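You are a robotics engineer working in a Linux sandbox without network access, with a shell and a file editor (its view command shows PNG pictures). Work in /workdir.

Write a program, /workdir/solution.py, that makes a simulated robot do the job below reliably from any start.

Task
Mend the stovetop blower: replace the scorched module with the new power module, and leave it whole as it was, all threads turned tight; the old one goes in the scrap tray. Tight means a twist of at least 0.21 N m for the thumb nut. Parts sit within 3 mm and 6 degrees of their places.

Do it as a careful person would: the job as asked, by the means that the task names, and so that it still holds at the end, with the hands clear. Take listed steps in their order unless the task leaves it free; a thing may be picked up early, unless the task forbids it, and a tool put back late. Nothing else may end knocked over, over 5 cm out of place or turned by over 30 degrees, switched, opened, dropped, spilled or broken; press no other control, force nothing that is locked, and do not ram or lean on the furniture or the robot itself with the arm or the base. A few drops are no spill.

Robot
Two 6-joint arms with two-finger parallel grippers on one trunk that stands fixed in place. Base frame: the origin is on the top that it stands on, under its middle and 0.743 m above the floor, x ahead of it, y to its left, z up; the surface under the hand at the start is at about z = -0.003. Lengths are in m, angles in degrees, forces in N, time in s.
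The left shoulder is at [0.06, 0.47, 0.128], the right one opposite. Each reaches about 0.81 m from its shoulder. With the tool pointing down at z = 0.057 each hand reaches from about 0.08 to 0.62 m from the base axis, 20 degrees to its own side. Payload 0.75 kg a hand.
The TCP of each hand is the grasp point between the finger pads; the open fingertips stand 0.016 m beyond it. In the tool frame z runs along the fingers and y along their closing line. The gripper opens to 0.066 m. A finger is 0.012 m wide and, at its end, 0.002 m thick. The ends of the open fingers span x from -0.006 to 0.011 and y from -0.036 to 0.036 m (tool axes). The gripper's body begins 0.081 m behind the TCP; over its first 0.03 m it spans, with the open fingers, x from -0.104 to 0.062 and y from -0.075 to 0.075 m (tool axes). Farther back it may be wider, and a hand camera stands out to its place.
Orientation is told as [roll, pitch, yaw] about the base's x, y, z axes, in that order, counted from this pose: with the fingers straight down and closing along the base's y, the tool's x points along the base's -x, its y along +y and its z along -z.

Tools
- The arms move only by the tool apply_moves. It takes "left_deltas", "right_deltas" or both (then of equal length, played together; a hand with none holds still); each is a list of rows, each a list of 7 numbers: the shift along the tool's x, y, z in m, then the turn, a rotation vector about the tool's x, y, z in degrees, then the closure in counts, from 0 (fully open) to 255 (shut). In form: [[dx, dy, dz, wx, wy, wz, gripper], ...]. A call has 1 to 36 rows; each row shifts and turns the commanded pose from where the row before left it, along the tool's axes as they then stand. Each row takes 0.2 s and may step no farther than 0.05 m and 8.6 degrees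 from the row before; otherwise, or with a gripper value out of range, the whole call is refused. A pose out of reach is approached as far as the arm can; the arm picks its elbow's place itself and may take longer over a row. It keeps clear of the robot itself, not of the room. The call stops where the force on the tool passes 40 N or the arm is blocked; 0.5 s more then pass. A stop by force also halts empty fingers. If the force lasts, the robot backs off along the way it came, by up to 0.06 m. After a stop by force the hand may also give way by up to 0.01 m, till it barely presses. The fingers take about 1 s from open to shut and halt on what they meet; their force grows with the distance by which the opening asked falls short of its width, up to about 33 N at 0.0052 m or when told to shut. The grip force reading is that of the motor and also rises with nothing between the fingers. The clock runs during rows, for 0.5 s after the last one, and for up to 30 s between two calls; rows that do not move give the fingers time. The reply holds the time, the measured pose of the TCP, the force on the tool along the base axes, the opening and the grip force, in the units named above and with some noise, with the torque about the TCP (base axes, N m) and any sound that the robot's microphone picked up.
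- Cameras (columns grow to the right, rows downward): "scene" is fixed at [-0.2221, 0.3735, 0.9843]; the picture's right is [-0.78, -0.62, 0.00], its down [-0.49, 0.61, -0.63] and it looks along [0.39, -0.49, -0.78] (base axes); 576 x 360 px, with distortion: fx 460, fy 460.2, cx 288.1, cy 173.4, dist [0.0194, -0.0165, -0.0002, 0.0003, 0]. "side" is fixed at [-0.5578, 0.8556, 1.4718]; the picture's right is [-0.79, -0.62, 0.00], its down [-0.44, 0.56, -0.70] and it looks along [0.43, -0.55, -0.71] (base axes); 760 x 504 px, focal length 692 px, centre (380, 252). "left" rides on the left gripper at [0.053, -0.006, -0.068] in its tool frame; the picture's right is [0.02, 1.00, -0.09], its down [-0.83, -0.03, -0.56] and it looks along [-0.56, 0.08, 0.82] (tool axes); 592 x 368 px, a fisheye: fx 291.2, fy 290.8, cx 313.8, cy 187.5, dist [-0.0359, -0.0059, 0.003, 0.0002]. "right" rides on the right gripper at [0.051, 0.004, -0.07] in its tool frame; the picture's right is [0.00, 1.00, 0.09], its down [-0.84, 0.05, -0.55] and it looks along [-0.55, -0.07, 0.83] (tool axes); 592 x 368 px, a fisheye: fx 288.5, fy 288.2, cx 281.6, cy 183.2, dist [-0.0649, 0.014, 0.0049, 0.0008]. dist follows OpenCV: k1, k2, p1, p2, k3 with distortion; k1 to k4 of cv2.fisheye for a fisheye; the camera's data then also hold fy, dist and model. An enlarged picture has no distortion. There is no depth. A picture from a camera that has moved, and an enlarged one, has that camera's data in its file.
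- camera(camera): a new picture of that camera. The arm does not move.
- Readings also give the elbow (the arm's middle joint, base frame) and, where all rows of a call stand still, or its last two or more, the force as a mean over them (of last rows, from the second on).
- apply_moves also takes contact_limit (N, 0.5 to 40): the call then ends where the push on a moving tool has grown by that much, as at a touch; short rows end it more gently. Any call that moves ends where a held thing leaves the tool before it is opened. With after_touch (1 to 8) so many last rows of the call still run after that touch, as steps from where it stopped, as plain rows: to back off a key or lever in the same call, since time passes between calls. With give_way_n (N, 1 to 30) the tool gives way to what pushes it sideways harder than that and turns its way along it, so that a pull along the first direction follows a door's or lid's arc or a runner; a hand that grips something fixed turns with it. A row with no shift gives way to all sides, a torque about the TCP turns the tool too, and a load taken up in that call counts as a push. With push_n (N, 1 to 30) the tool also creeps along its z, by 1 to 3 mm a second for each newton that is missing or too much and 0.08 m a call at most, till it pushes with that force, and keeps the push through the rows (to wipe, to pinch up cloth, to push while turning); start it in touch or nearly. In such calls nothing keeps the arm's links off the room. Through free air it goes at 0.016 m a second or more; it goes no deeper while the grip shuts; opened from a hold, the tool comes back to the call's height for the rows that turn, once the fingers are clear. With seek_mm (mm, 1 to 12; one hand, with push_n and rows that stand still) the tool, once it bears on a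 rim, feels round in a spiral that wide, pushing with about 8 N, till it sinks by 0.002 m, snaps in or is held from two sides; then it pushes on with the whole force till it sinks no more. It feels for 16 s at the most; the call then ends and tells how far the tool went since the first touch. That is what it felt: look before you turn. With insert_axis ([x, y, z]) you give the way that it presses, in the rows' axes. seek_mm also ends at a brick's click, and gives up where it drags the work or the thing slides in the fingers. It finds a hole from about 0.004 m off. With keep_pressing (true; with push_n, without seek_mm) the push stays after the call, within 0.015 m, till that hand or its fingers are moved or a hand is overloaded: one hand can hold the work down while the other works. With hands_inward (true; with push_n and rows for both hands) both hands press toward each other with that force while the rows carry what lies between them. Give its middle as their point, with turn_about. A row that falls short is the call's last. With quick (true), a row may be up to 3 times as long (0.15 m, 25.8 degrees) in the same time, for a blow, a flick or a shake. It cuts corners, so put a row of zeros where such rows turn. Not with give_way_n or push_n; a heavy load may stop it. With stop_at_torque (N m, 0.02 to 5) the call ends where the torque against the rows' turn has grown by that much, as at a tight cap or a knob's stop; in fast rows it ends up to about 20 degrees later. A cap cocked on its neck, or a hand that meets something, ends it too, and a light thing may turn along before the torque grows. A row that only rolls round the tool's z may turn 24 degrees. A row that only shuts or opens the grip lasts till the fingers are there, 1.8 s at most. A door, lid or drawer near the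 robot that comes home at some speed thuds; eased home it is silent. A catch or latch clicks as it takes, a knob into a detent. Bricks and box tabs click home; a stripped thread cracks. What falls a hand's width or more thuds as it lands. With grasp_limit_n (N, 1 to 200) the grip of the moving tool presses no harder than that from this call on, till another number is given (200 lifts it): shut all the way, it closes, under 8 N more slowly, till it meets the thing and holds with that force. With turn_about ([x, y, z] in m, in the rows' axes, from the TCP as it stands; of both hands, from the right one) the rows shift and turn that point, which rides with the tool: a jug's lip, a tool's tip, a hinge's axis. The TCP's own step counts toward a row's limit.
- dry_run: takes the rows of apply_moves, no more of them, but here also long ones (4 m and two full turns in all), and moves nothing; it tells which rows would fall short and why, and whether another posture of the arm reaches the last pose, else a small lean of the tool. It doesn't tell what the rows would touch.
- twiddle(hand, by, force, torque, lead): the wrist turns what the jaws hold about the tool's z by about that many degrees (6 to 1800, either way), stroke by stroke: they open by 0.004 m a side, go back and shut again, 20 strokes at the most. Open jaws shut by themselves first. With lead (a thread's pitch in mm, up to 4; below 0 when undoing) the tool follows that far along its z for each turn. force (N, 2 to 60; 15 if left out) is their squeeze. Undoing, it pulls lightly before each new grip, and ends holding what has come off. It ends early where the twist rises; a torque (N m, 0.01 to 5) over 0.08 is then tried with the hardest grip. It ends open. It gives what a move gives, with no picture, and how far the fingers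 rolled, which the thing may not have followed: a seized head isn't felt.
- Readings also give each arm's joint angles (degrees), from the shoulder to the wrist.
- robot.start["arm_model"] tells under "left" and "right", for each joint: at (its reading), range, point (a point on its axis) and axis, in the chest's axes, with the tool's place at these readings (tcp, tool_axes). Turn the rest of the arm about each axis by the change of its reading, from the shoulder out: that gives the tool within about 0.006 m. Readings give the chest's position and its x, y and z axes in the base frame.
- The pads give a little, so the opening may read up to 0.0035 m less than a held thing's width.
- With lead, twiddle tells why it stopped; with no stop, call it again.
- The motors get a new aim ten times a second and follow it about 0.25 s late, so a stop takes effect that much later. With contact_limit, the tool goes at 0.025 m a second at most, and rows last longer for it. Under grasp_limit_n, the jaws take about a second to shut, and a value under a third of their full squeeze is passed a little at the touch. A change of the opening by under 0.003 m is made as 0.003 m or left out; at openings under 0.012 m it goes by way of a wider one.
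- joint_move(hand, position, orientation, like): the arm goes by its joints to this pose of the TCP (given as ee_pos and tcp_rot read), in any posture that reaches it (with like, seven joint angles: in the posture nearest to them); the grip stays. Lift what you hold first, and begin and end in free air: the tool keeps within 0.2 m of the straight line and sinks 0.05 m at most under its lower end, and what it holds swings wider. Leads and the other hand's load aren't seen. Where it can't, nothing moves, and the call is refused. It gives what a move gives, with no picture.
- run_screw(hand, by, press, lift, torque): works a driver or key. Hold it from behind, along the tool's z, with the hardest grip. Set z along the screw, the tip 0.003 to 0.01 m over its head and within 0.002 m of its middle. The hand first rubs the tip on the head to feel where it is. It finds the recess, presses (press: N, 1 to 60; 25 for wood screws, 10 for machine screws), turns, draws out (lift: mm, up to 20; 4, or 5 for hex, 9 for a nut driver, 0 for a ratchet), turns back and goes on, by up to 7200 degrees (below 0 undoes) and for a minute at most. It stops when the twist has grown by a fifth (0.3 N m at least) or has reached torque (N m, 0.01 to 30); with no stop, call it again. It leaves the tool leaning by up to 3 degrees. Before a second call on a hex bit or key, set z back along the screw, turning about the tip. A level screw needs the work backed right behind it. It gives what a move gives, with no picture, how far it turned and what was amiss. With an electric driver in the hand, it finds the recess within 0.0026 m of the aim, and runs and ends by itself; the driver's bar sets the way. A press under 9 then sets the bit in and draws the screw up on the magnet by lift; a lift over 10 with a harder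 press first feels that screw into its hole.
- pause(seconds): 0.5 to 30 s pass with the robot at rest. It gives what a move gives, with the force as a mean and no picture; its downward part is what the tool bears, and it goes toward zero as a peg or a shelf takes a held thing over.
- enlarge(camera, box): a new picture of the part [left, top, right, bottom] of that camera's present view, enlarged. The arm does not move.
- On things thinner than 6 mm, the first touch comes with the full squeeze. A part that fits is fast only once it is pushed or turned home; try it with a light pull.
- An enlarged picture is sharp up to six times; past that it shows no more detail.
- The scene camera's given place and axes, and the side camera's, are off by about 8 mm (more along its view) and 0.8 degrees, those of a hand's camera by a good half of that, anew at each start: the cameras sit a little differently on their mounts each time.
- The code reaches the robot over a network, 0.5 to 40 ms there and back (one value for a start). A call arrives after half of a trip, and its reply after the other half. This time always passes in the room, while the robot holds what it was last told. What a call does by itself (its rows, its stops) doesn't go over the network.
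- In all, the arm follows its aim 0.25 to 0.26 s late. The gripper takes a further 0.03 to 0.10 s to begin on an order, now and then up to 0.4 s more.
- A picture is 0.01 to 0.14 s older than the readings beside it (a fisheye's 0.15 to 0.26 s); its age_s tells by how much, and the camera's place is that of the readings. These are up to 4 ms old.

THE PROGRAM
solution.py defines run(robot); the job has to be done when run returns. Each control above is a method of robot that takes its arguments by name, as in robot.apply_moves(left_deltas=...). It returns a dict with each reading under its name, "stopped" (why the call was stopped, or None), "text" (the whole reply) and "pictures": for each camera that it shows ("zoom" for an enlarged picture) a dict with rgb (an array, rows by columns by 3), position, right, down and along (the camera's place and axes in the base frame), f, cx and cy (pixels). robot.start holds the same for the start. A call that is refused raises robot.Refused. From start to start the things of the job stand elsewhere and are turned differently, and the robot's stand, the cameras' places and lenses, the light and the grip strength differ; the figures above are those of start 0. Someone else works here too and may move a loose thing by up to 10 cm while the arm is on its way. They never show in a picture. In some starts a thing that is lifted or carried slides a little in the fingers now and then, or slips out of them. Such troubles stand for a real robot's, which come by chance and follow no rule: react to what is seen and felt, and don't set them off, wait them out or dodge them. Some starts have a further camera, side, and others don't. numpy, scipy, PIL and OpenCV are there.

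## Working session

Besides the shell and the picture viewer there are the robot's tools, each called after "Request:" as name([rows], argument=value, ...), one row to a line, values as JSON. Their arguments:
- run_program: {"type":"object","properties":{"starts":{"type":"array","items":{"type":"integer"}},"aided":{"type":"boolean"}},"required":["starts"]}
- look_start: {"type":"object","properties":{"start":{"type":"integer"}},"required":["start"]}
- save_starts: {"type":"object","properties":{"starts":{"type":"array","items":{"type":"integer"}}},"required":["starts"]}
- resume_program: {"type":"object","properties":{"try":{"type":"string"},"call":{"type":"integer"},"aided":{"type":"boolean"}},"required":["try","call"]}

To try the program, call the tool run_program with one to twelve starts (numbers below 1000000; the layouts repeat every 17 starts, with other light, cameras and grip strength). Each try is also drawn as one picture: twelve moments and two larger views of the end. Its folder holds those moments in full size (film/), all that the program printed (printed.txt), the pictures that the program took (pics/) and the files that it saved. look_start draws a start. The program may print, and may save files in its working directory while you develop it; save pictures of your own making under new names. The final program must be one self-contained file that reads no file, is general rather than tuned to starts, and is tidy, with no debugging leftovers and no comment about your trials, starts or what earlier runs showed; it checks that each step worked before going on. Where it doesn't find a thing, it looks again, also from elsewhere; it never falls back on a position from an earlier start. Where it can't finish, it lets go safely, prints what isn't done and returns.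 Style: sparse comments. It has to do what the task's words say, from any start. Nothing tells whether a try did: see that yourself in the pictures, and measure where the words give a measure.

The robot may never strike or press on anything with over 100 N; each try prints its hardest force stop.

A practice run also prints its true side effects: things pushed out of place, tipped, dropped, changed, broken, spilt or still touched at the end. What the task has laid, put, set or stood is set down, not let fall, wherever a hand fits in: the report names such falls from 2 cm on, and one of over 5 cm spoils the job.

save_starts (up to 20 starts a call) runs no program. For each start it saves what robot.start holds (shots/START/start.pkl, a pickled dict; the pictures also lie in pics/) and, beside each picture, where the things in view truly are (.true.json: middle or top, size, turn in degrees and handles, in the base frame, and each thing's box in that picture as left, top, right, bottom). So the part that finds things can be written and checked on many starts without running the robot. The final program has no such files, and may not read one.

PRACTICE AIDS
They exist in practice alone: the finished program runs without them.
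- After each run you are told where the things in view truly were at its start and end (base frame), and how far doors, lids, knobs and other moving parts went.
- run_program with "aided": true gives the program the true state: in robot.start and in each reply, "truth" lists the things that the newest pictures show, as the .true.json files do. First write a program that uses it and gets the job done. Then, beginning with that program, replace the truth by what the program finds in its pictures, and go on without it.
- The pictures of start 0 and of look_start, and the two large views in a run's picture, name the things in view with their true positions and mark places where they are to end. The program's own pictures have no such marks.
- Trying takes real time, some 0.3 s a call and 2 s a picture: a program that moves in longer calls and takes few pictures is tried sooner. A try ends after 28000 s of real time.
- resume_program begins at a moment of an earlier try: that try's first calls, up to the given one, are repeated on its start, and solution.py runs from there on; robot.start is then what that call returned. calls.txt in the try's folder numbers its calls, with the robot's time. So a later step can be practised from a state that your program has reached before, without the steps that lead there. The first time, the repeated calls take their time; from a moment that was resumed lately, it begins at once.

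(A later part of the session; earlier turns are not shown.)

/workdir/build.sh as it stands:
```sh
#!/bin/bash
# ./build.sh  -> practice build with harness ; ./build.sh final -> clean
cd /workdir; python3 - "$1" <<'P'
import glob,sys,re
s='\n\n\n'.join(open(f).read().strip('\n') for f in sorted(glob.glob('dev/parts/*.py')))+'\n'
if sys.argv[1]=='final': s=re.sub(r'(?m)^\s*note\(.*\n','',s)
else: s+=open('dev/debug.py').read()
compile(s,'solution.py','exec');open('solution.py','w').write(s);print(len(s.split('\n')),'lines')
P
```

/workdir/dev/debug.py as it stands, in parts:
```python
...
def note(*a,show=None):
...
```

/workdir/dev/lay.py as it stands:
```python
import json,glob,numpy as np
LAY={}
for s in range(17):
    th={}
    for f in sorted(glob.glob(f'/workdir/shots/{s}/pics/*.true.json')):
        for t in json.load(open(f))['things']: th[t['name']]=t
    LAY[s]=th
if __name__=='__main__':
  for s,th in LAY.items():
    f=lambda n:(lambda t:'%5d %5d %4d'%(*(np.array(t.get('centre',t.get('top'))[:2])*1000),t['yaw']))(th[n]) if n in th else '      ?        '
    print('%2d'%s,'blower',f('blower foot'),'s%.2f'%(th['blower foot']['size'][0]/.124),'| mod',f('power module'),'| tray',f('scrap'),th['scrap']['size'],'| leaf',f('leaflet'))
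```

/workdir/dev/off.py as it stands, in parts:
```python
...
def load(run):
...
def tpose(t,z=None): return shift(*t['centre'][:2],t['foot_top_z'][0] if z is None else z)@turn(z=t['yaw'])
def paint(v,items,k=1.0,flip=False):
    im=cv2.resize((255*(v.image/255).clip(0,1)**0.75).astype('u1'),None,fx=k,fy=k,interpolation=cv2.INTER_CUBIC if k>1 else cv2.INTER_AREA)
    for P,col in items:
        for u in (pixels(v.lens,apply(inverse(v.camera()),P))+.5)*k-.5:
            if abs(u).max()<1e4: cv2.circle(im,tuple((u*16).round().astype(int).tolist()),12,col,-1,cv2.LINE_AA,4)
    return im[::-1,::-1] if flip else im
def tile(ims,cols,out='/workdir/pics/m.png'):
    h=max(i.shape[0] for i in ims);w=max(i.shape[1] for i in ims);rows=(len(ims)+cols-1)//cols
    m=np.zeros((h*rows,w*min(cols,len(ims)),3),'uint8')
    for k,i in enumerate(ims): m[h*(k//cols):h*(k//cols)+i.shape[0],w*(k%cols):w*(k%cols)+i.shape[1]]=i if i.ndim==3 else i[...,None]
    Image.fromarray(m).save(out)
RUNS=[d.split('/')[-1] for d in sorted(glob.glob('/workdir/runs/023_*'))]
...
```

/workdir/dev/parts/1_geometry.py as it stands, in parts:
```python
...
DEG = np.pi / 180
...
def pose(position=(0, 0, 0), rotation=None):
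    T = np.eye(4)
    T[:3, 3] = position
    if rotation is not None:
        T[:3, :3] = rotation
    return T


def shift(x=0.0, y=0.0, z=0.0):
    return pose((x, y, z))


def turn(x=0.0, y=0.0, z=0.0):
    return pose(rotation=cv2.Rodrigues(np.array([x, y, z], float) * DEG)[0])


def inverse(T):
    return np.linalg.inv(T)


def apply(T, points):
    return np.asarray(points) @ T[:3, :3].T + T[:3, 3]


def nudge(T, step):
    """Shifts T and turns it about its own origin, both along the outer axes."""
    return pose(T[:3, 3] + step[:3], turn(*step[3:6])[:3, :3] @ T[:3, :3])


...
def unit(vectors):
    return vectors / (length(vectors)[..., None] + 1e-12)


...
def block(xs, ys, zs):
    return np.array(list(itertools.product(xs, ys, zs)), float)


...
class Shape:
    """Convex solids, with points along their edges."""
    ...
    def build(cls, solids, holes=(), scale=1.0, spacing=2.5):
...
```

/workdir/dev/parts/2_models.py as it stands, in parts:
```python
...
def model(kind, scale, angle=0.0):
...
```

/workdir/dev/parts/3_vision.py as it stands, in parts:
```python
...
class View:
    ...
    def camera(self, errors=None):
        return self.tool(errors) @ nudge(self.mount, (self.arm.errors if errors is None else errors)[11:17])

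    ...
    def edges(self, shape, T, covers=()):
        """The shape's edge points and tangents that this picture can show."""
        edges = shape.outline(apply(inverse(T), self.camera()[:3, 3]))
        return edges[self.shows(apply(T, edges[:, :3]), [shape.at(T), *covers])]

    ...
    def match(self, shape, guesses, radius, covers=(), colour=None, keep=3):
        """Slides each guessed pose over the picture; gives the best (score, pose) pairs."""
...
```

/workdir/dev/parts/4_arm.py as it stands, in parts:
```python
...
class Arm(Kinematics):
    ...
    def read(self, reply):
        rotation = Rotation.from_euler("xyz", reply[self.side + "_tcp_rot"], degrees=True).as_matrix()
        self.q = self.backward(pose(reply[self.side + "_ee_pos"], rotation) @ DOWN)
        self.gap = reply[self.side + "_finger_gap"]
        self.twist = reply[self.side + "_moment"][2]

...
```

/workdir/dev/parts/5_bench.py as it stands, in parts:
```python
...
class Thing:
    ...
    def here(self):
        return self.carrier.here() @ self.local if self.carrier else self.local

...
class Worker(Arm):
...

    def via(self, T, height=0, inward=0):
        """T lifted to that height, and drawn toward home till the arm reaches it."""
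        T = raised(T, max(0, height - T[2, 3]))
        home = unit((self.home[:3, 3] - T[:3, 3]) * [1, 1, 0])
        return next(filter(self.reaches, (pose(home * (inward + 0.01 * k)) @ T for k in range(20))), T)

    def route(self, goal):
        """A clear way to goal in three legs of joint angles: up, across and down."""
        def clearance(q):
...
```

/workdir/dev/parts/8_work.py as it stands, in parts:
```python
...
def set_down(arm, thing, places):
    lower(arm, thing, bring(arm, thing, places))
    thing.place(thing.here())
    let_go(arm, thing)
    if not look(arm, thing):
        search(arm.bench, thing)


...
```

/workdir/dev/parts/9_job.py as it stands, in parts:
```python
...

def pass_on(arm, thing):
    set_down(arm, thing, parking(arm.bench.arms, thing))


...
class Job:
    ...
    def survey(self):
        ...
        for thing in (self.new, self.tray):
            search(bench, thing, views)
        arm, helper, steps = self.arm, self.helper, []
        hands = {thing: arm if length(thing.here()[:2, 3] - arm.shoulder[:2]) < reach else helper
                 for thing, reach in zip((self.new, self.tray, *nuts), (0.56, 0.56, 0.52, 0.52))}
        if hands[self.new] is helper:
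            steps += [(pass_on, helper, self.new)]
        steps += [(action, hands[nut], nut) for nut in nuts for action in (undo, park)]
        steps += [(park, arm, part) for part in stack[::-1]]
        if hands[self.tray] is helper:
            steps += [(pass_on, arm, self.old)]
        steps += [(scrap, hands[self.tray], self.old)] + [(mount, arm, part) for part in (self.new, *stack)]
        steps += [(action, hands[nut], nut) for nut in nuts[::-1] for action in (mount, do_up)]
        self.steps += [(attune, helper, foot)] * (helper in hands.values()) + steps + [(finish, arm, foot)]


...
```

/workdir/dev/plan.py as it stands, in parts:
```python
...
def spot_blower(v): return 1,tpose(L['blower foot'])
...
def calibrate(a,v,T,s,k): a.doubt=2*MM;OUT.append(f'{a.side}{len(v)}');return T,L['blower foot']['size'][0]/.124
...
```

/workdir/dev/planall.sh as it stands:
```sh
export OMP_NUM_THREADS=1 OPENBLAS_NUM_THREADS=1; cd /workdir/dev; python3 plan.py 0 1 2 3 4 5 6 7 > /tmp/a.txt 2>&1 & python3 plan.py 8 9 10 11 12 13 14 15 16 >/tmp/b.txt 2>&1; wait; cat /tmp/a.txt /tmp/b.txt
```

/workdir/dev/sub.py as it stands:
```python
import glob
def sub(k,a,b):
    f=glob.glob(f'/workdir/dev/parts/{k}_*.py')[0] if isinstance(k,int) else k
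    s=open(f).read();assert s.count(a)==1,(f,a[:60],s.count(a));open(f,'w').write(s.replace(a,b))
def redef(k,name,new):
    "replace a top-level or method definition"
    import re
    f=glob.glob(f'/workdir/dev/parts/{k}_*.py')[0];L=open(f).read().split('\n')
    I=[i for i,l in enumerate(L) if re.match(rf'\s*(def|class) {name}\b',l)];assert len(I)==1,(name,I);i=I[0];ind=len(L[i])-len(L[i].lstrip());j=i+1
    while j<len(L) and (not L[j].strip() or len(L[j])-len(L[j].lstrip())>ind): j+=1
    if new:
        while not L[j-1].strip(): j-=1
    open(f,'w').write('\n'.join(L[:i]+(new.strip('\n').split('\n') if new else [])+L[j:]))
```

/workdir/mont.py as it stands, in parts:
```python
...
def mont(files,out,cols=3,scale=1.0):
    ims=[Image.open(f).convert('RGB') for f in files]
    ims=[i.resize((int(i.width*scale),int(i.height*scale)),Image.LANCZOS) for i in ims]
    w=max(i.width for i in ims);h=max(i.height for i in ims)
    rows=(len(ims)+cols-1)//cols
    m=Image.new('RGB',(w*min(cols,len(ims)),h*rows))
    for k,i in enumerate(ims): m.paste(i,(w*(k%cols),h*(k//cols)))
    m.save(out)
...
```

View /workdir/pics/m2.png

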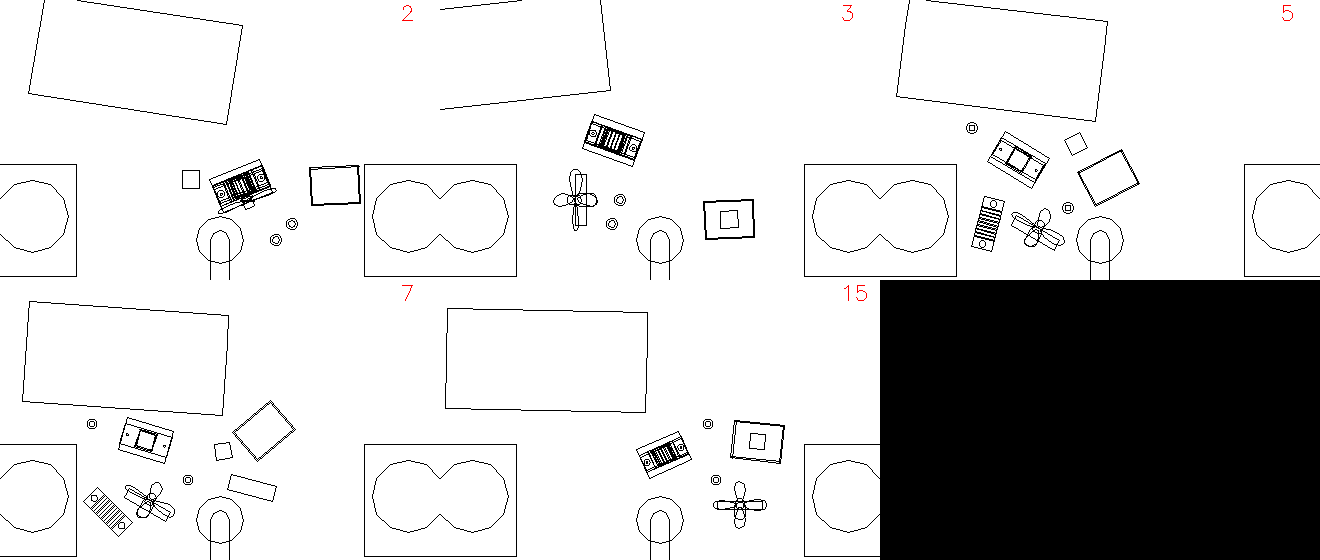

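```bash
cd /workdir/dev && python3 - <<'E'
from sub import *
redef(5,'via','''
    def via(self, T, height=0, inward=0):
        """T lifted to that height, set more upright, and drawn toward home till the arm reaches it."""
        rise = max(0, height - T[2, 3])
        T = nudge(T, np.r_[0, 0, rise, np.cross(T[:3, 2], [0, 0, -1]) / DEG * min(1, rise / 0.25)])
        home = unit((self.home[:3, 3] - T[:3, 3]) * [1, 1, 0])
        return next(filter(self.reaches, (pose(home * (inward + 0.01 * k)) @ T for k in range(20))), T)
''')
sub(9,'''def pass_on(''','''def pile(arm, thing):
    sink = next(other for other in arm.bench.things if other.kind == "sink")
    set_down(arm, thing, [sink.here() @ shift(z=sink.shape.high[2]) @ turn(z=yaw) for yaw in (0, 180)])


def pass_on(''')
sub(9,"[(park, arm, part) for part in stack[::-1]]","[(action, arm, part) for action, part in zip((park, park, pile), stack[::-1])]")
E
bash planall.sh | grep -c FAIL; grep -B2 FAIL /tmp/a.txt /tmp/b.txt| cut -c1-250;  cat > t.py <<'E'
exec(open('off.py').read())
from lay import LAY
ims=[]
print([LAY[k]['leaflet']['size'] for k in range(17)])
for run in RUNS[:4]:
    A,V,_=load(run);L=LAY[int(run.split('start')[1])%17];S=[v for v in V if v.tag=='survey'];sc,T=spot_blower(S);C=[v for v in V if v.tag=='calib'];T,s=calibrate(C[0].arm,C,T,1)
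    E=T@inverse(tpose(L['blower foot']))@tpose(L['leaflet'])@turn(z=90)@shift(-.1)
    B=Shape.build([np.vstack([block((0,3),(-220,220),[0]),block((160,163),(-220,220),[277])])],spacing=10)
    ims+=[paint(v,[(apply(E,B.edges[:,:3]),(0,255,0))],.8) for v in S[2:4]+S[6:7]]
tile(ims,3)
E
python3 t.py
```

```text
0
[[0.441, 0.202, 0.279], [0.398, 0.182, 0.251], [0.392, 0.18, 0.248], [0.437, 0.2, 0.276], [0.444, 0.203, 0.28], [0.425, 0.195, 0.268], [0.402, 0.184, 0.254], [0.418, 0.191, 0.264], [0.453, 0.208, 0.286], [0.392, 0.18, 0.248], [0.394, 0.181, 0.249], [0.448, 0.205, 0.283], [0.425, 0.195, 0.269], [0.398, 0.182, 0.251], [0.451, 0.207, 0.285], [0.417, 0.191, 0.263], [0.443, 0.203, 0.28]]
```

View /workdir/pics/m.png

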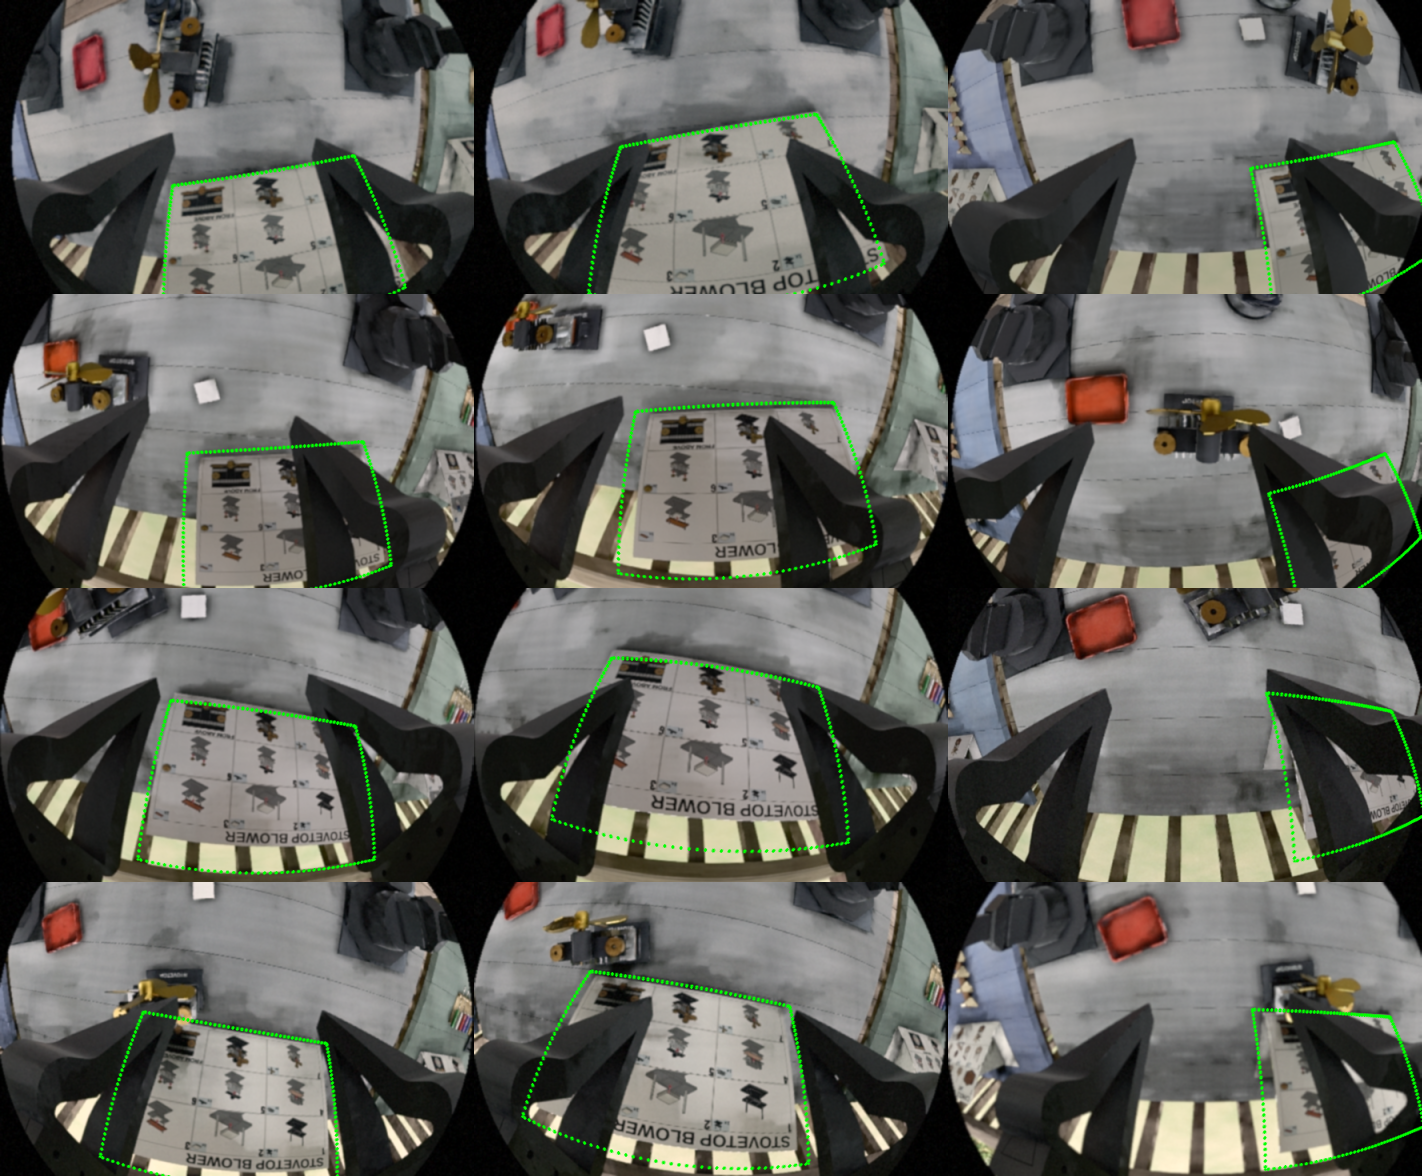

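```bash
cd /workdir
./build.sh
```

```text
1475 lines
```

Request:
run_program(starts=[54,55,62,66])

```text
start 54: the program ran to its end; ended at 335 s after 139 calls; force stops 0; side effects: the hand isn't clear of sf nut1; picture: runs/024_start54/film.png
truly, at the start (base frame, m): blower foot middle [0.248, 0.117, 0.078], turned -110.0 degrees; power module middle [0.112, 0.013, 0.0], turned 177.0 degrees; copper plate middle [0.248, 0.117, 0.095], turned -110.0 degrees; heat sink middle [0.248, 0.117, 0.119], turned -110.0 degrees; motor bracket middle [0.235, 0.122, 0.161], turned -110.0 degrees; propeller middle [0.205, 0.133, 0.167], turned -110.0 degrees; thumb nut middle [0.266, 0.168, 0.157], turned 0.0 degrees; thumb nut middle [0.229, 0.067, 0.156], turned -110.0 degrees; scorched module middle [0.248, 0.117, 0.084], turned -110.0 degrees; scrap top [0.051, -0.173, -0.002], turned -88.0 degrees; leaflet middle [0.466, 0.385, 0.132], turned -84.0 degrees
truly, at the end (base frame, m): blower foot middle [0.248, 0.12, 0.078], turned -108.0 degrees; power module middle [0.112, 0.013, 0.0], turned 177.0 degrees; copper plate middle [0.248, 0.12, 0.095], turned -108.0 degrees; heat sink middle [0.248, 0.12, 0.119], turned -108.0 degrees; motor bracket middle [0.235, 0.124, 0.161], turned -108.0 degrees; propeller middle [0.204, 0.134, 0.167], turned -108.0 degrees; thumb nut middle [0.264, 0.171, 0.161], turned 69.0 degrees; thumb nut middle [0.231, 0.069, 0.156], turned -108.0 degrees; scorched module middle [0.248, 0.12, 0.084], turned -108.0 degrees; scrap top [0.051, -0.173, -0.002], turned -88.0 degrees; leaflet middle [0.466, 0.385, 0.132], turned -84.0 degrees
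FAILED at 139 park  first nut Trouble('stopped in row 7 (left hand): the held thing left the tool; the commanded pose is now the measured one')

start 55: the program ran to its end; ended at 316 s after 132 calls; force stops 0; side effects: sf nut1 is still touched; picture: runs/024_start55/film.png
truly, at the start (base frame, m): blower foot middle [0.185, -0.064, 0.073], turned -92.0 degrees; power module middle [-0.004, -0.181, -0.002], turned -175.0 degrees; copper plate middle [0.185, -0.064, 0.089], turned -92.0 degrees; heat sink middle [0.185, -0.064, 0.113], turned -92.0 degrees; motor bracket middle [0.172, -0.064, 0.153], turned -92.0 degrees; propeller middle [0.141, -0.063, 0.159], turned -92.0 degrees; thumb nut middle [0.187, -0.012, 0.15], turned -33.0 degrees; thumb nut middle [0.183, -0.116, 0.151], turned 156.0 degrees; scorched module middle [0.185, -0.064, 0.079], turned -92.0 degrees; scrap top [0.191, -0.242, -0.004], turned -104.0 degrees; leaflet middle [0.386, 0.395, 0.132], turned -106.0 degrees; scrap tray middle [0.191, -0.242, 0.004], turned -104.0 degrees
truly, at the end (base frame, m): blower foot middle [0.179, -0.066, 0.073], turned -89.0 degrees; power module middle [-0.004, -0.181, -0.002], turned -175.0 degrees; copper plate middle [0.18, -0.067, 0.089], turned -89.0 degrees; heat sink middle [0.18, -0.067, 0.113], turned -89.0 degrees; motor bracket middle [0.166, -0.067, 0.153], turned -89.0 degrees; propeller middle [0.136, -0.067, 0.159], turned -89.0 degrees; thumb nut middle [0.178, -0.015, 0.176], turned -68.0 degrees; thumb nut middle [0.181, -0.118, 0.151], turned 159.0 degrees; scorched module middle [0.18, -0.067, 0.079], turned -89.0 degrees; scrap top [0.191, -0.242, -0.004], turned -104.0 degrees; scrap tray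 middle [0.191, -0.242, 0.004], turned -104.0 degrees; leaflet middle [0.386, 0.395, 0.132], turned -106.0 degrees
FAILED at 132 park  first nut Trouble('the first nut has slipped')

start 62: the program ran to its end; ended at 318 s after 132 calls; force stops 0; side effects: sf nut1 is still touched; picture: runs/024_start62/film.png
truly, at the start (base frame, m): blower foot middle [0.154, -0.141, 0.067], turned -108.0 degrees; power module middle [0.111, 0.012, 0.0], turned 51.0 degrees; copper plate middle [0.154, -0.141, 0.081], turned -108.0 degrees; heat sink middle [0.154, -0.141, 0.102], turned -108.0 degrees; motor bracket middle [0.143, -0.138, 0.138], turned -108.0 degrees; propeller middle [0.117, -0.129, 0.143], turned -108.0 degrees; thumb nut middle [0.169, -0.097, 0.136], turned 8.0 degrees; thumb nut middle [0.14, -0.185, 0.134], turned -108.0 degrees; scorched module middle [0.154, -0.141, 0.072], turned -108.0 degrees; scrap top [0.023, -0.307, -0.002], turned -163.0 degrees; leaflet middle [0.46, 0.161, 0.135], turned -97.0 degrees; scrap tray middle [0.023, -0.307, 0.006], turned -163.0 degrees
truly, at the end (base frame, m): blower foot middle [0.155, -0.133, 0.074], turned -109.0 degrees; power module middle [0.111, 0.012, 0.0], turned 51.0 degrees; copper plate middle [0.154, -0.136, 0.089], turned -109.0 degrees; heat sink middle [0.153, -0.139, 0.11], turned -109.0 degrees; motor bracket middle [0.14, -0.14, 0.145], turned -109.0 degrees; propeller middle [0.114, -0.132, 0.15], turned -109.0 degrees; thumb nut middle [0.166, -0.1, 0.153], turned 3.0 degrees; thumb nut middle [0.137, -0.186, 0.135], turned -109.0 degrees; scrap top [0.023, -0.307, -0.002], turned -163.0 degrees; scrap tray middle [0.023, -0.307, 0.006], turned -163.0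 degrees; leaflet middle [0.46, 0.161, 0.135], turned -97.0 degrees
FAILED at 132 park  first nut Trouble('the first nut has slipped')

start 66: the program ran to its end; ended at 84 s after 43 calls; force stops 0; side effects: none; picture: runs/024_start66/film.png
truly, at the start (base frame, m): blower foot middle [0.163, -0.01, 0.07], turned -66.0 degrees; power module middle [0.177, 0.148, 0.003], turned 120.0 degrees; copper plate middle [0.163, -0.01, 0.084], turned -66.0 degrees; heat sink middle [0.163, -0.01, 0.105], turned -66.0 degrees; motor bracket middle [0.152, -0.015, 0.141], turned -66.0 degrees; propeller middle [0.127, -0.026, 0.146], turned -66.0 degrees; thumb nut middle [0.145, 0.032, 0.137], turned -66.0 degrees; thumb nut middle [0.182, -0.052, 0.139], turned 33.0 degrees; scrap top [0.196, -0.244, 0.001], turned -96.0 degrees; leaflet middle [0.394, 0.283, 0.129], turned -91.0 degrees; scrap tray middle [0.196, -0.244, 0.009], turned -96.0 degrees
truly, at the end (base frame, m): blower foot middle [0.163, -0.01, 0.07], turned -66.0 degrees; power module middle [0.177, 0.148, 0.003], turned 120.0 degrees; copper plate middle [0.163, -0.01, 0.084], turned -66.0 degrees; heat sink middle [0.163, -0.01, 0.105], turned -66.0 degrees; motor bracket middle [0.152, -0.015, 0.141], turned -66.0 degrees; propeller middle [0.127, -0.026, 0.146], turned -66.0 degrees; thumb nut middle [0.145, 0.032, 0.137], turned -66.0 degrees; thumb nut middle [0.182, -0.052, 0.139], turned 33.0 degrees; scorched module middle [0.163, -0.01, 0.075], turned -66.0 degrees; scrap top [0.196, -0.244, 0.001], turned -96.0 degrees; leaflet middle [0.394, 0.283, 0.129], turned -91.0 degrees; scrap tray middle [0.196, -0.244, 0.009], turned -96.0 degrees
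FAILED at 43 survey Trouble("the blower isn't seen clearly")
```

```bash
cd /workdir && cat > lg <<'E'
#!/bin/bash
# lg RUNGLOB [from] [to]
d=$(ls -d /workdir/runs/$1 | tail -1); awk -v a=${2:-0} -v b=${3:-99999} '$1+0>=a && $1+0<=b && $1 ~ /^[0-9]+$/' $d/log.txt | sed 's/-0\.0/0/g; s/\b0\.0\b/0/g; s/\b0\././g' | cut -c1-170
E
cat > sh_ <<'E'
#!/usr/bin/env python3
# sh_ COLS SCALE RUN:glob ...
import sys,glob
sys.path.insert(0,'/workdir');from mont import mont
F=[]
for a in sys.argv[3:]:
    r,g=a.split(':');d=sorted(glob.glob('/workdir/runs/'+(r if '_' in r else '*_start'+r)))[-1]
    for x in g.split(','): F+=sorted(glob.glob(d+'/dbg/'+('%04d'%int(x) if x.isdigit() else x)+'*.jpg'))
mont(F,'/workdir/pics/m.png',int(sys.argv[1]),float(sys.argv[2]));print(len(F))
E
chmod +x lg sh_; ./lg 024_start62; ./lg 024_start66;  ./lg 024_start55 75| grep -v "step\|off c"; ./lg 024_start54 100 | grep "misfit\|stroke"; ./sh_ 4 0.6 '62:*conf,0132,007?_mis' 55:0132,012?_mis 54:012?_mis
```

```text
0 ===== survey 0 0
22 blower .46 [143.3 -145.5 -5.0]
22 leaflet [455.4 147.9]
43 marks [.5 1.0 .2 .5 .3 1.0 .5 .7 .8 1.4 4.1 1.1 .4 .9 2.3 .7 .3 .5 .6 .1]
43 calibrated .43 [-.2 0 .1 -1.0 -1.8 .1 .4 -.1 -.8 0 -.3 .2 .2 .1 -.7 .1 .1 .4 0 -.1 .1 -1.3 1.9 .7]
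43 tuned [154.4 -144.2 -5.3] -108.74 93.45
45 confirm power module .49 [106.8 .2 -4.8]
48 confirm power module .67 [111.6 9.9 -5.0]
51 confirm scrap tray .52 [23.3 -307.7 -6.9]
52 ===== undo  first nut 125 84
53 stroke room 50 -70.00 [72.2 6.5 96.4 2.9 76.6 71.9]
55 look blower .59 [-.5 -.1 1.3 0 .2 -.1]
55 misfit first nut .77 [.1 0 1.5 .2 .1 0]
62 step 17 -.51 -.12 22.30 -.93
63 step 9 -.49 05 22.10 -.83
64 step 1 -.45 07 21.60 -.91
65 step -7 -.33 08 21.60 -.94
66 step -15 -.42 07 21.60 -.93
67 step -23 -.40 06 21.60 -.93
68 step 17 -.74 09 21.40 -1.19
69 step 9 -.57 03 21.40 -1.19
70 step 1 -.60 08 21.40 -1.20
71 step -7 -.70 03 21.40 -1.22
73 look blower .56 [-.8 -1.8 .1 0 0 -.3]
73 misfit first nut .76 [0 0 1.7 0 .3 0]
73 off centre [0 -.7 -1.4] 32.30
81 look blower .62 [.2 -.2 .1 0 0 .1]
81 misfit first nut .79 [.1 -.1 2.3 .1 .3 0]
81 off centre [-2.0 .6 -.5] 32.50
87 look blower .61 [-.1 0 -.4 0 -.1 .4]
87 misfit first nut .79 [0 0 2.7 0 .2 0]
87 off centre [3.2 1.7 .9] 32.80
94 look blower .60 [.1 .6 .5 0 -.2 -.1]
94 misfit first nut .81 [0 0 3.0 -.1 .2 0]
94 off centre [.2 .2 2.3] 32.80
101 look blower .61 [-1.0 -1.0 -.1 0 0 .1]
101 misfit first nut .80 [0 .1 3.3 -.2 .3 0]
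101 off centre [.5 .5 .8] 32.80
103 look blower .61 [.6 .8 -.4 0 -.1 -.2]
103 misfit first nut .81 [0 0 3.6 -.1 .2 0]
103 off centre [.4 .7 1.7] 32.80
109 look blower .61 [-.3 -.5 .5 0 -.1 0]
109 misfit first nut .81 [0 0 4.0 -.2 .2 0]
109 off centre [.1 .4 -3.2] 32.80
113 look blower .62 [.3 -.3 -.1 0 0 -.1]
113 misfit first nut .81 [0 0 4.2 -.2 .1 0]
113 off centre [-.3 .5 -.5] 32.80
115 look blower .62 [-.4 -.4 .3 0 0 0]
115 misfit first nut .80 [0 .1 4.4 -.1 .1 0]
115 off centre [0 .3 -.5] 32.80
117 look blower .61 [-.1 0 0 0 0 -.1]
117 misfit first nut .81 [0 0 4.8 -.2 .2 0]
117 off centre [0 .6 -.4] 32.80
119 look blower .61 [-.1 .4 -.2 0 0 -.2]
119 misfit first nut .81 [0 .1 5.1 -.1 .2 0]
121 ===== park  first nut 302 273
122 grip first nut 12.82
124 look blower .60 [-.3 -.1 -.2 -.1 .1 -.1]
130 closed first nut -1.56 [0 -.5 -2.0 -.4 .3 -.1]
132 look first nut .40 [-1.2 -.7 0 1.4 -.6 0]
132 Traceback (most recent call last):
0 ===== survey 0 0
22 blower .02 [176.6 -29.8 -5.0]
22 leaflet [395.8 266.1]
43 Traceback (most recent call last):
80 look blower .59 [-.5 -1.1 1.4 -.1 .1 .5]
80 misfit first nut .76 [-.2 .1 1.2 -.3 -.1 0]
82 look blower .62 [-.3 -.2 .5 0 0 0]
82 misfit first nut .77 [-.1 0 1.1 -.1 .2 0]
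84 look blower .60 [-.3 .1 -.1 0 0 0]
84 misfit first nut .77 [0 0 1.3 -.1 .3 0]
92 look blower .62 [-.6 -.3 -.1 0 0 .2]
92 misfit first nut .77 [0 0 1.8 0 .2 0]
94 look blower .62 [-.1 .1 0 0 0 -.1]
94 misfit first nut .79 [0 -.1 2.2 .1 .3 0]
102 look blower .63 [-.6 -.8 0 0 0 .7]
102 misfit first nut .78 [0 -.1 2.8 .1 .3 0]
108 look blower .63 [-1.1 -1.0 0 0 -.1 1.1]
108 misfit first nut .77 [0 -.1 3.1 0 .2 0]
110 look blower .61 [-.1 .3 0 0 0 -.2]
110 misfit first nut .77 [.1 -.1 3.6 0 .2 0]
112 look blower .62 [.3 .4 0 0 0 -.3]
112 misfit first nut .78 [0 -.1 4.2 .1 .3 0]
117 look blower .63 [-.9 .1 0 0 0 .4]
117 misfit first nut .78 [.1 -.1 4.8 .2 .3 0]
119 look blower .62 [-.4 -.6 .2 0 0 .3]
119 misfit first nut .78 [0 -.1 5.2 .1 .3 0]
121 look blower .62 [-.1 -.2 0 -.1 0 .1]
121 misfit first nut .78 [-.1 -.1 5.2 0 .1 0]
123 ===== park  first nut 303 269
124 grip first nut 15.00
126 look blower .59 [-.3 .6 -.3 0 .1 .1]
130 closed first nut -1.55 [.4 .1 .1 .2 -.3 -.1]
132 look first nut .36 [-.3 .1 1.0 .5 .2 0]
132 Traceback (most recent call last):
101 misfit first nut .65 [0 0 1.4 0 -.2 0]
109 misfit first nut .65 [-.1 .1 1.8 .1 -.2 0]
111 misfit first nut .65 [0 0 2.1 0 -.1 0]
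113 misfit first nut .67 [0 0 2.4 .2 -.2 0]
115 misfit first nut .68 [-.1 .1 2.8 .2 -.1 0]
117 misfit first nut .68 [-.1 .1 3.2 .2 0 0]
119 misfit first nut .63 [0 0 3.5 .1 -.1 0]
121 misfit first nut .64 [0 0 3.7 .2 0 0]
123 misfit first nut .62 [-.1 0 4.2 .3 -.1 0]
125 misfit first nut .69 [0 .1 4.6 .3 0 0]
127 misfit first nut .64 [0 0 4.8 .3 .1 0]
129 misfit first nut .69 [-.1 .1 5.2 .4 0 0]
12
```

View /workdir/pics/m.png

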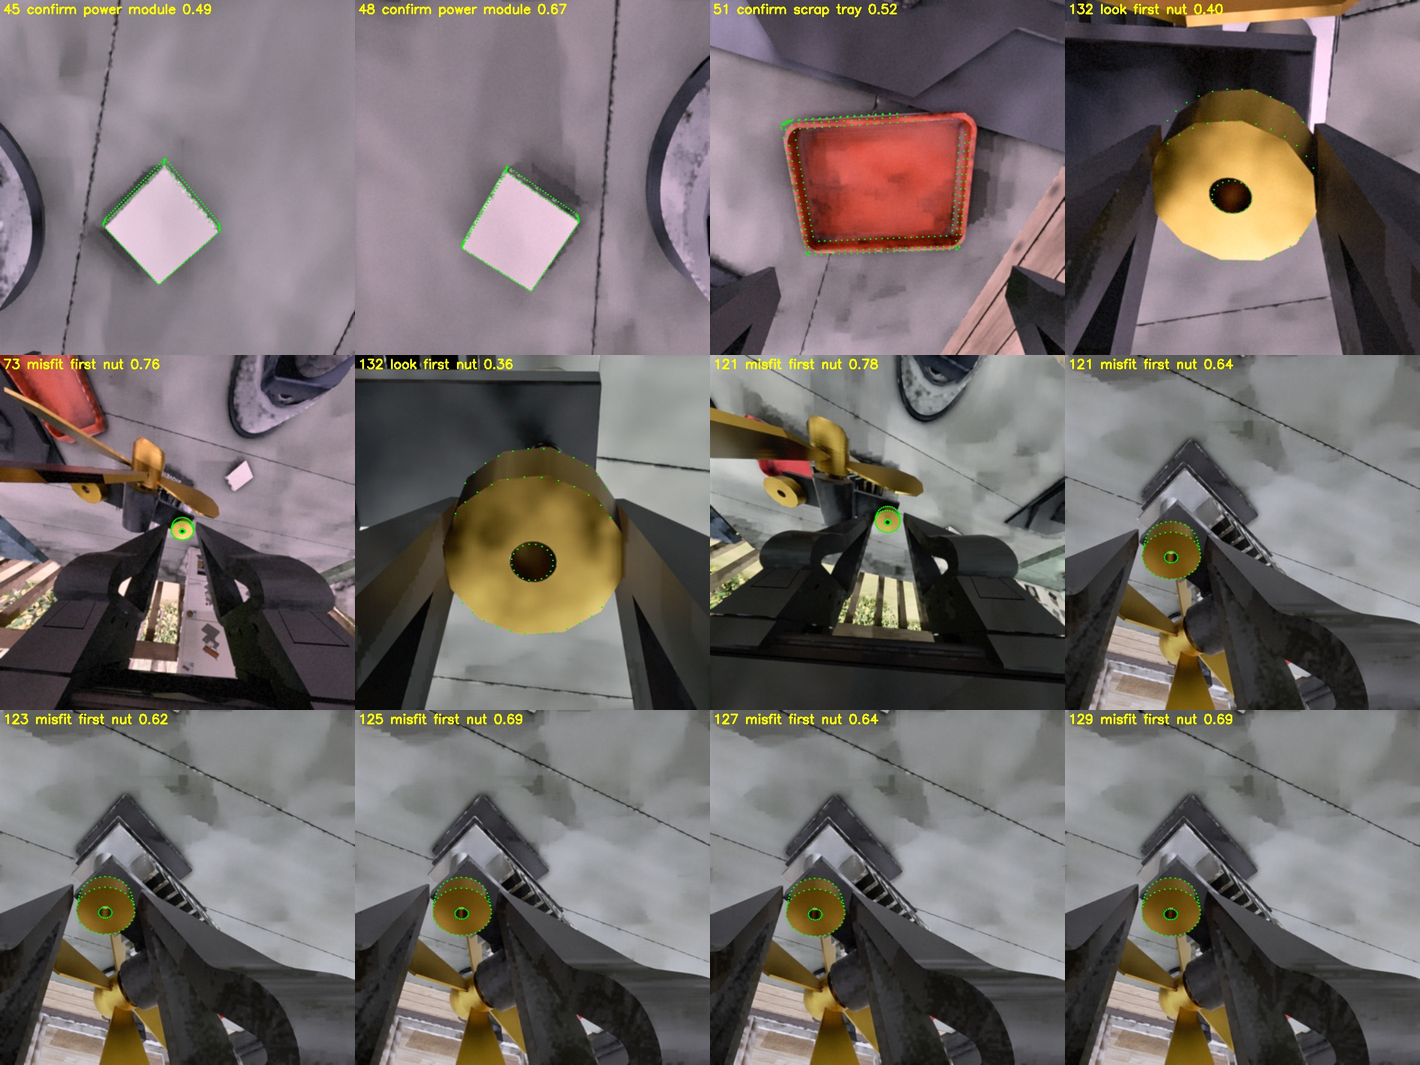

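```bash
cd /workdir/dev && cat >> off.py <<'E'
def note(*a,**k): pass
class U(pickle.Unpickler):
    def persistent_load(s,k): return globals()[k] if isinstance(k,str) else model(*k)
def _img(v):
    image=np.asarray(v.lens["rgb"],"f4")/v.arm.white;v.image=cv2.GaussianBlur(image*np.float32(130/max(np.percentile(image,80),15)),(0,0),0.8);return v
def dbg(run,pat):
    "yields (name, job, extra) with views restored"
    for d in sorted(glob.glob('/workdir/runs/'+run)):
      for f in sorted(glob.glob(d+'/dbg/'+pat+'*.pkl')):
        J,x=U(open(f,'rb')).load()
        for v in (x or ()):
            for w in (v if isinstance(v,list) else [v]):
                if isinstance(w,View): _img(w)
        yield d.split('start')[-1]+':'+f.split('/')[-1][:-4],J,x
E
cat > t.py <<'E'
exec(open('off.py').read())
n,J,V=next(dbg('024_start66','*scan'))
tile([paint(v,[],.6) for v in V],4)
nut=model('nut',1)
for v in V: print([(round(s,2),(T[:2,3]*1e3).round().tolist()) for s,T in v.match(nut,[shift(*v.camera()[:2,3],.14)],.2,colour='brass',keep=4)])
E
python3 t.py; cd ..; ./lg 024_start55 52 84 | grep -v look
```

```text
[(0.1, [265.0, 297.0]), (0.1, [250.0, 213.0]), (0.04, [265.0, 482.0]), (0.03, [234.0, 207.0])]
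[(0.36, [126.0, -23.0]), (0.14, [106.0, 25.0]), (0.09, [118.0, -7.0]), (0.09, [230.0, 137.0])]
[(0.1, [293.0, 281.0]), (0.07, [282.0, 197.0]), (0.07, [284.0, 159.0]), (0.05, [390.0, 106.0])]
[(0.13, [440.0, 143.0]), (0.11, [451.0, 155.0]), (0.09, [462.0, 27.0]), (0.07, [306.0, 262.0])]
[(0.54, [202.0, -88.0]), (0.07, [153.0, -302.0]), (0.04, [160.0, -88.0]), (0.03, [152.0, -283.0])]
[(0.63, [210.0, -64.0]), (0.35, [144.0, 4.0]), (0.06, [145.0, -62.0]), (0.05, [143.0, -12.0])]
[(0.77, [207.0, -74.0]), (0.04, [170.0, -57.0]), (0.04, [171.0, -84.0]), (0.04, [74.0, -29.0])]
[(0.57, [205.0, -83.0]), (0.35, [176.0, -16.0]), (0.07, [357.0, -7.0]), (0.06, [309.0, -0.0])]
52 misfit first nut .67 [0 0 1.6 0 .1 0]
61 step 22 -.18 06 25.20 -2.89
62 step 14 -.35 06 25.20 -2.89
63 step 6 -.42 05 25.20 -2.88
64 step -2 -.22 09 25.20 -2.67
65 step -10 -.22 08 25.20 -2.66
66 step -18 -.72 08 25.20 -2.67
67 step -26 -.37 04 25.20 -2.76
68 step 22 -.33 07 24.10 -2.37
69 step 14 -.42 04 24.10 -2.38
70 step 6 -.48 07 24.10 -2.37
72 misfit first nut .65 [0 -.2 2.1 -.1 0 0]
72 off centre [-.4 .4 -2.4] 35.00
80 misfit first nut .76 [-.2 .1 1.2 -.3 -.1 0]
80 off centre [.3 1.2 -.5] 35.60
82 misfit first nut .77 [-.1 0 1.1 -.1 .2 0]
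82 off centre [-.4 1.1 -.1] 35.60
84 misfit first nut .77 [0 0 1.3 -.1 .3 0]
84 off centre [.2 1.1 1.4] 35.00
```

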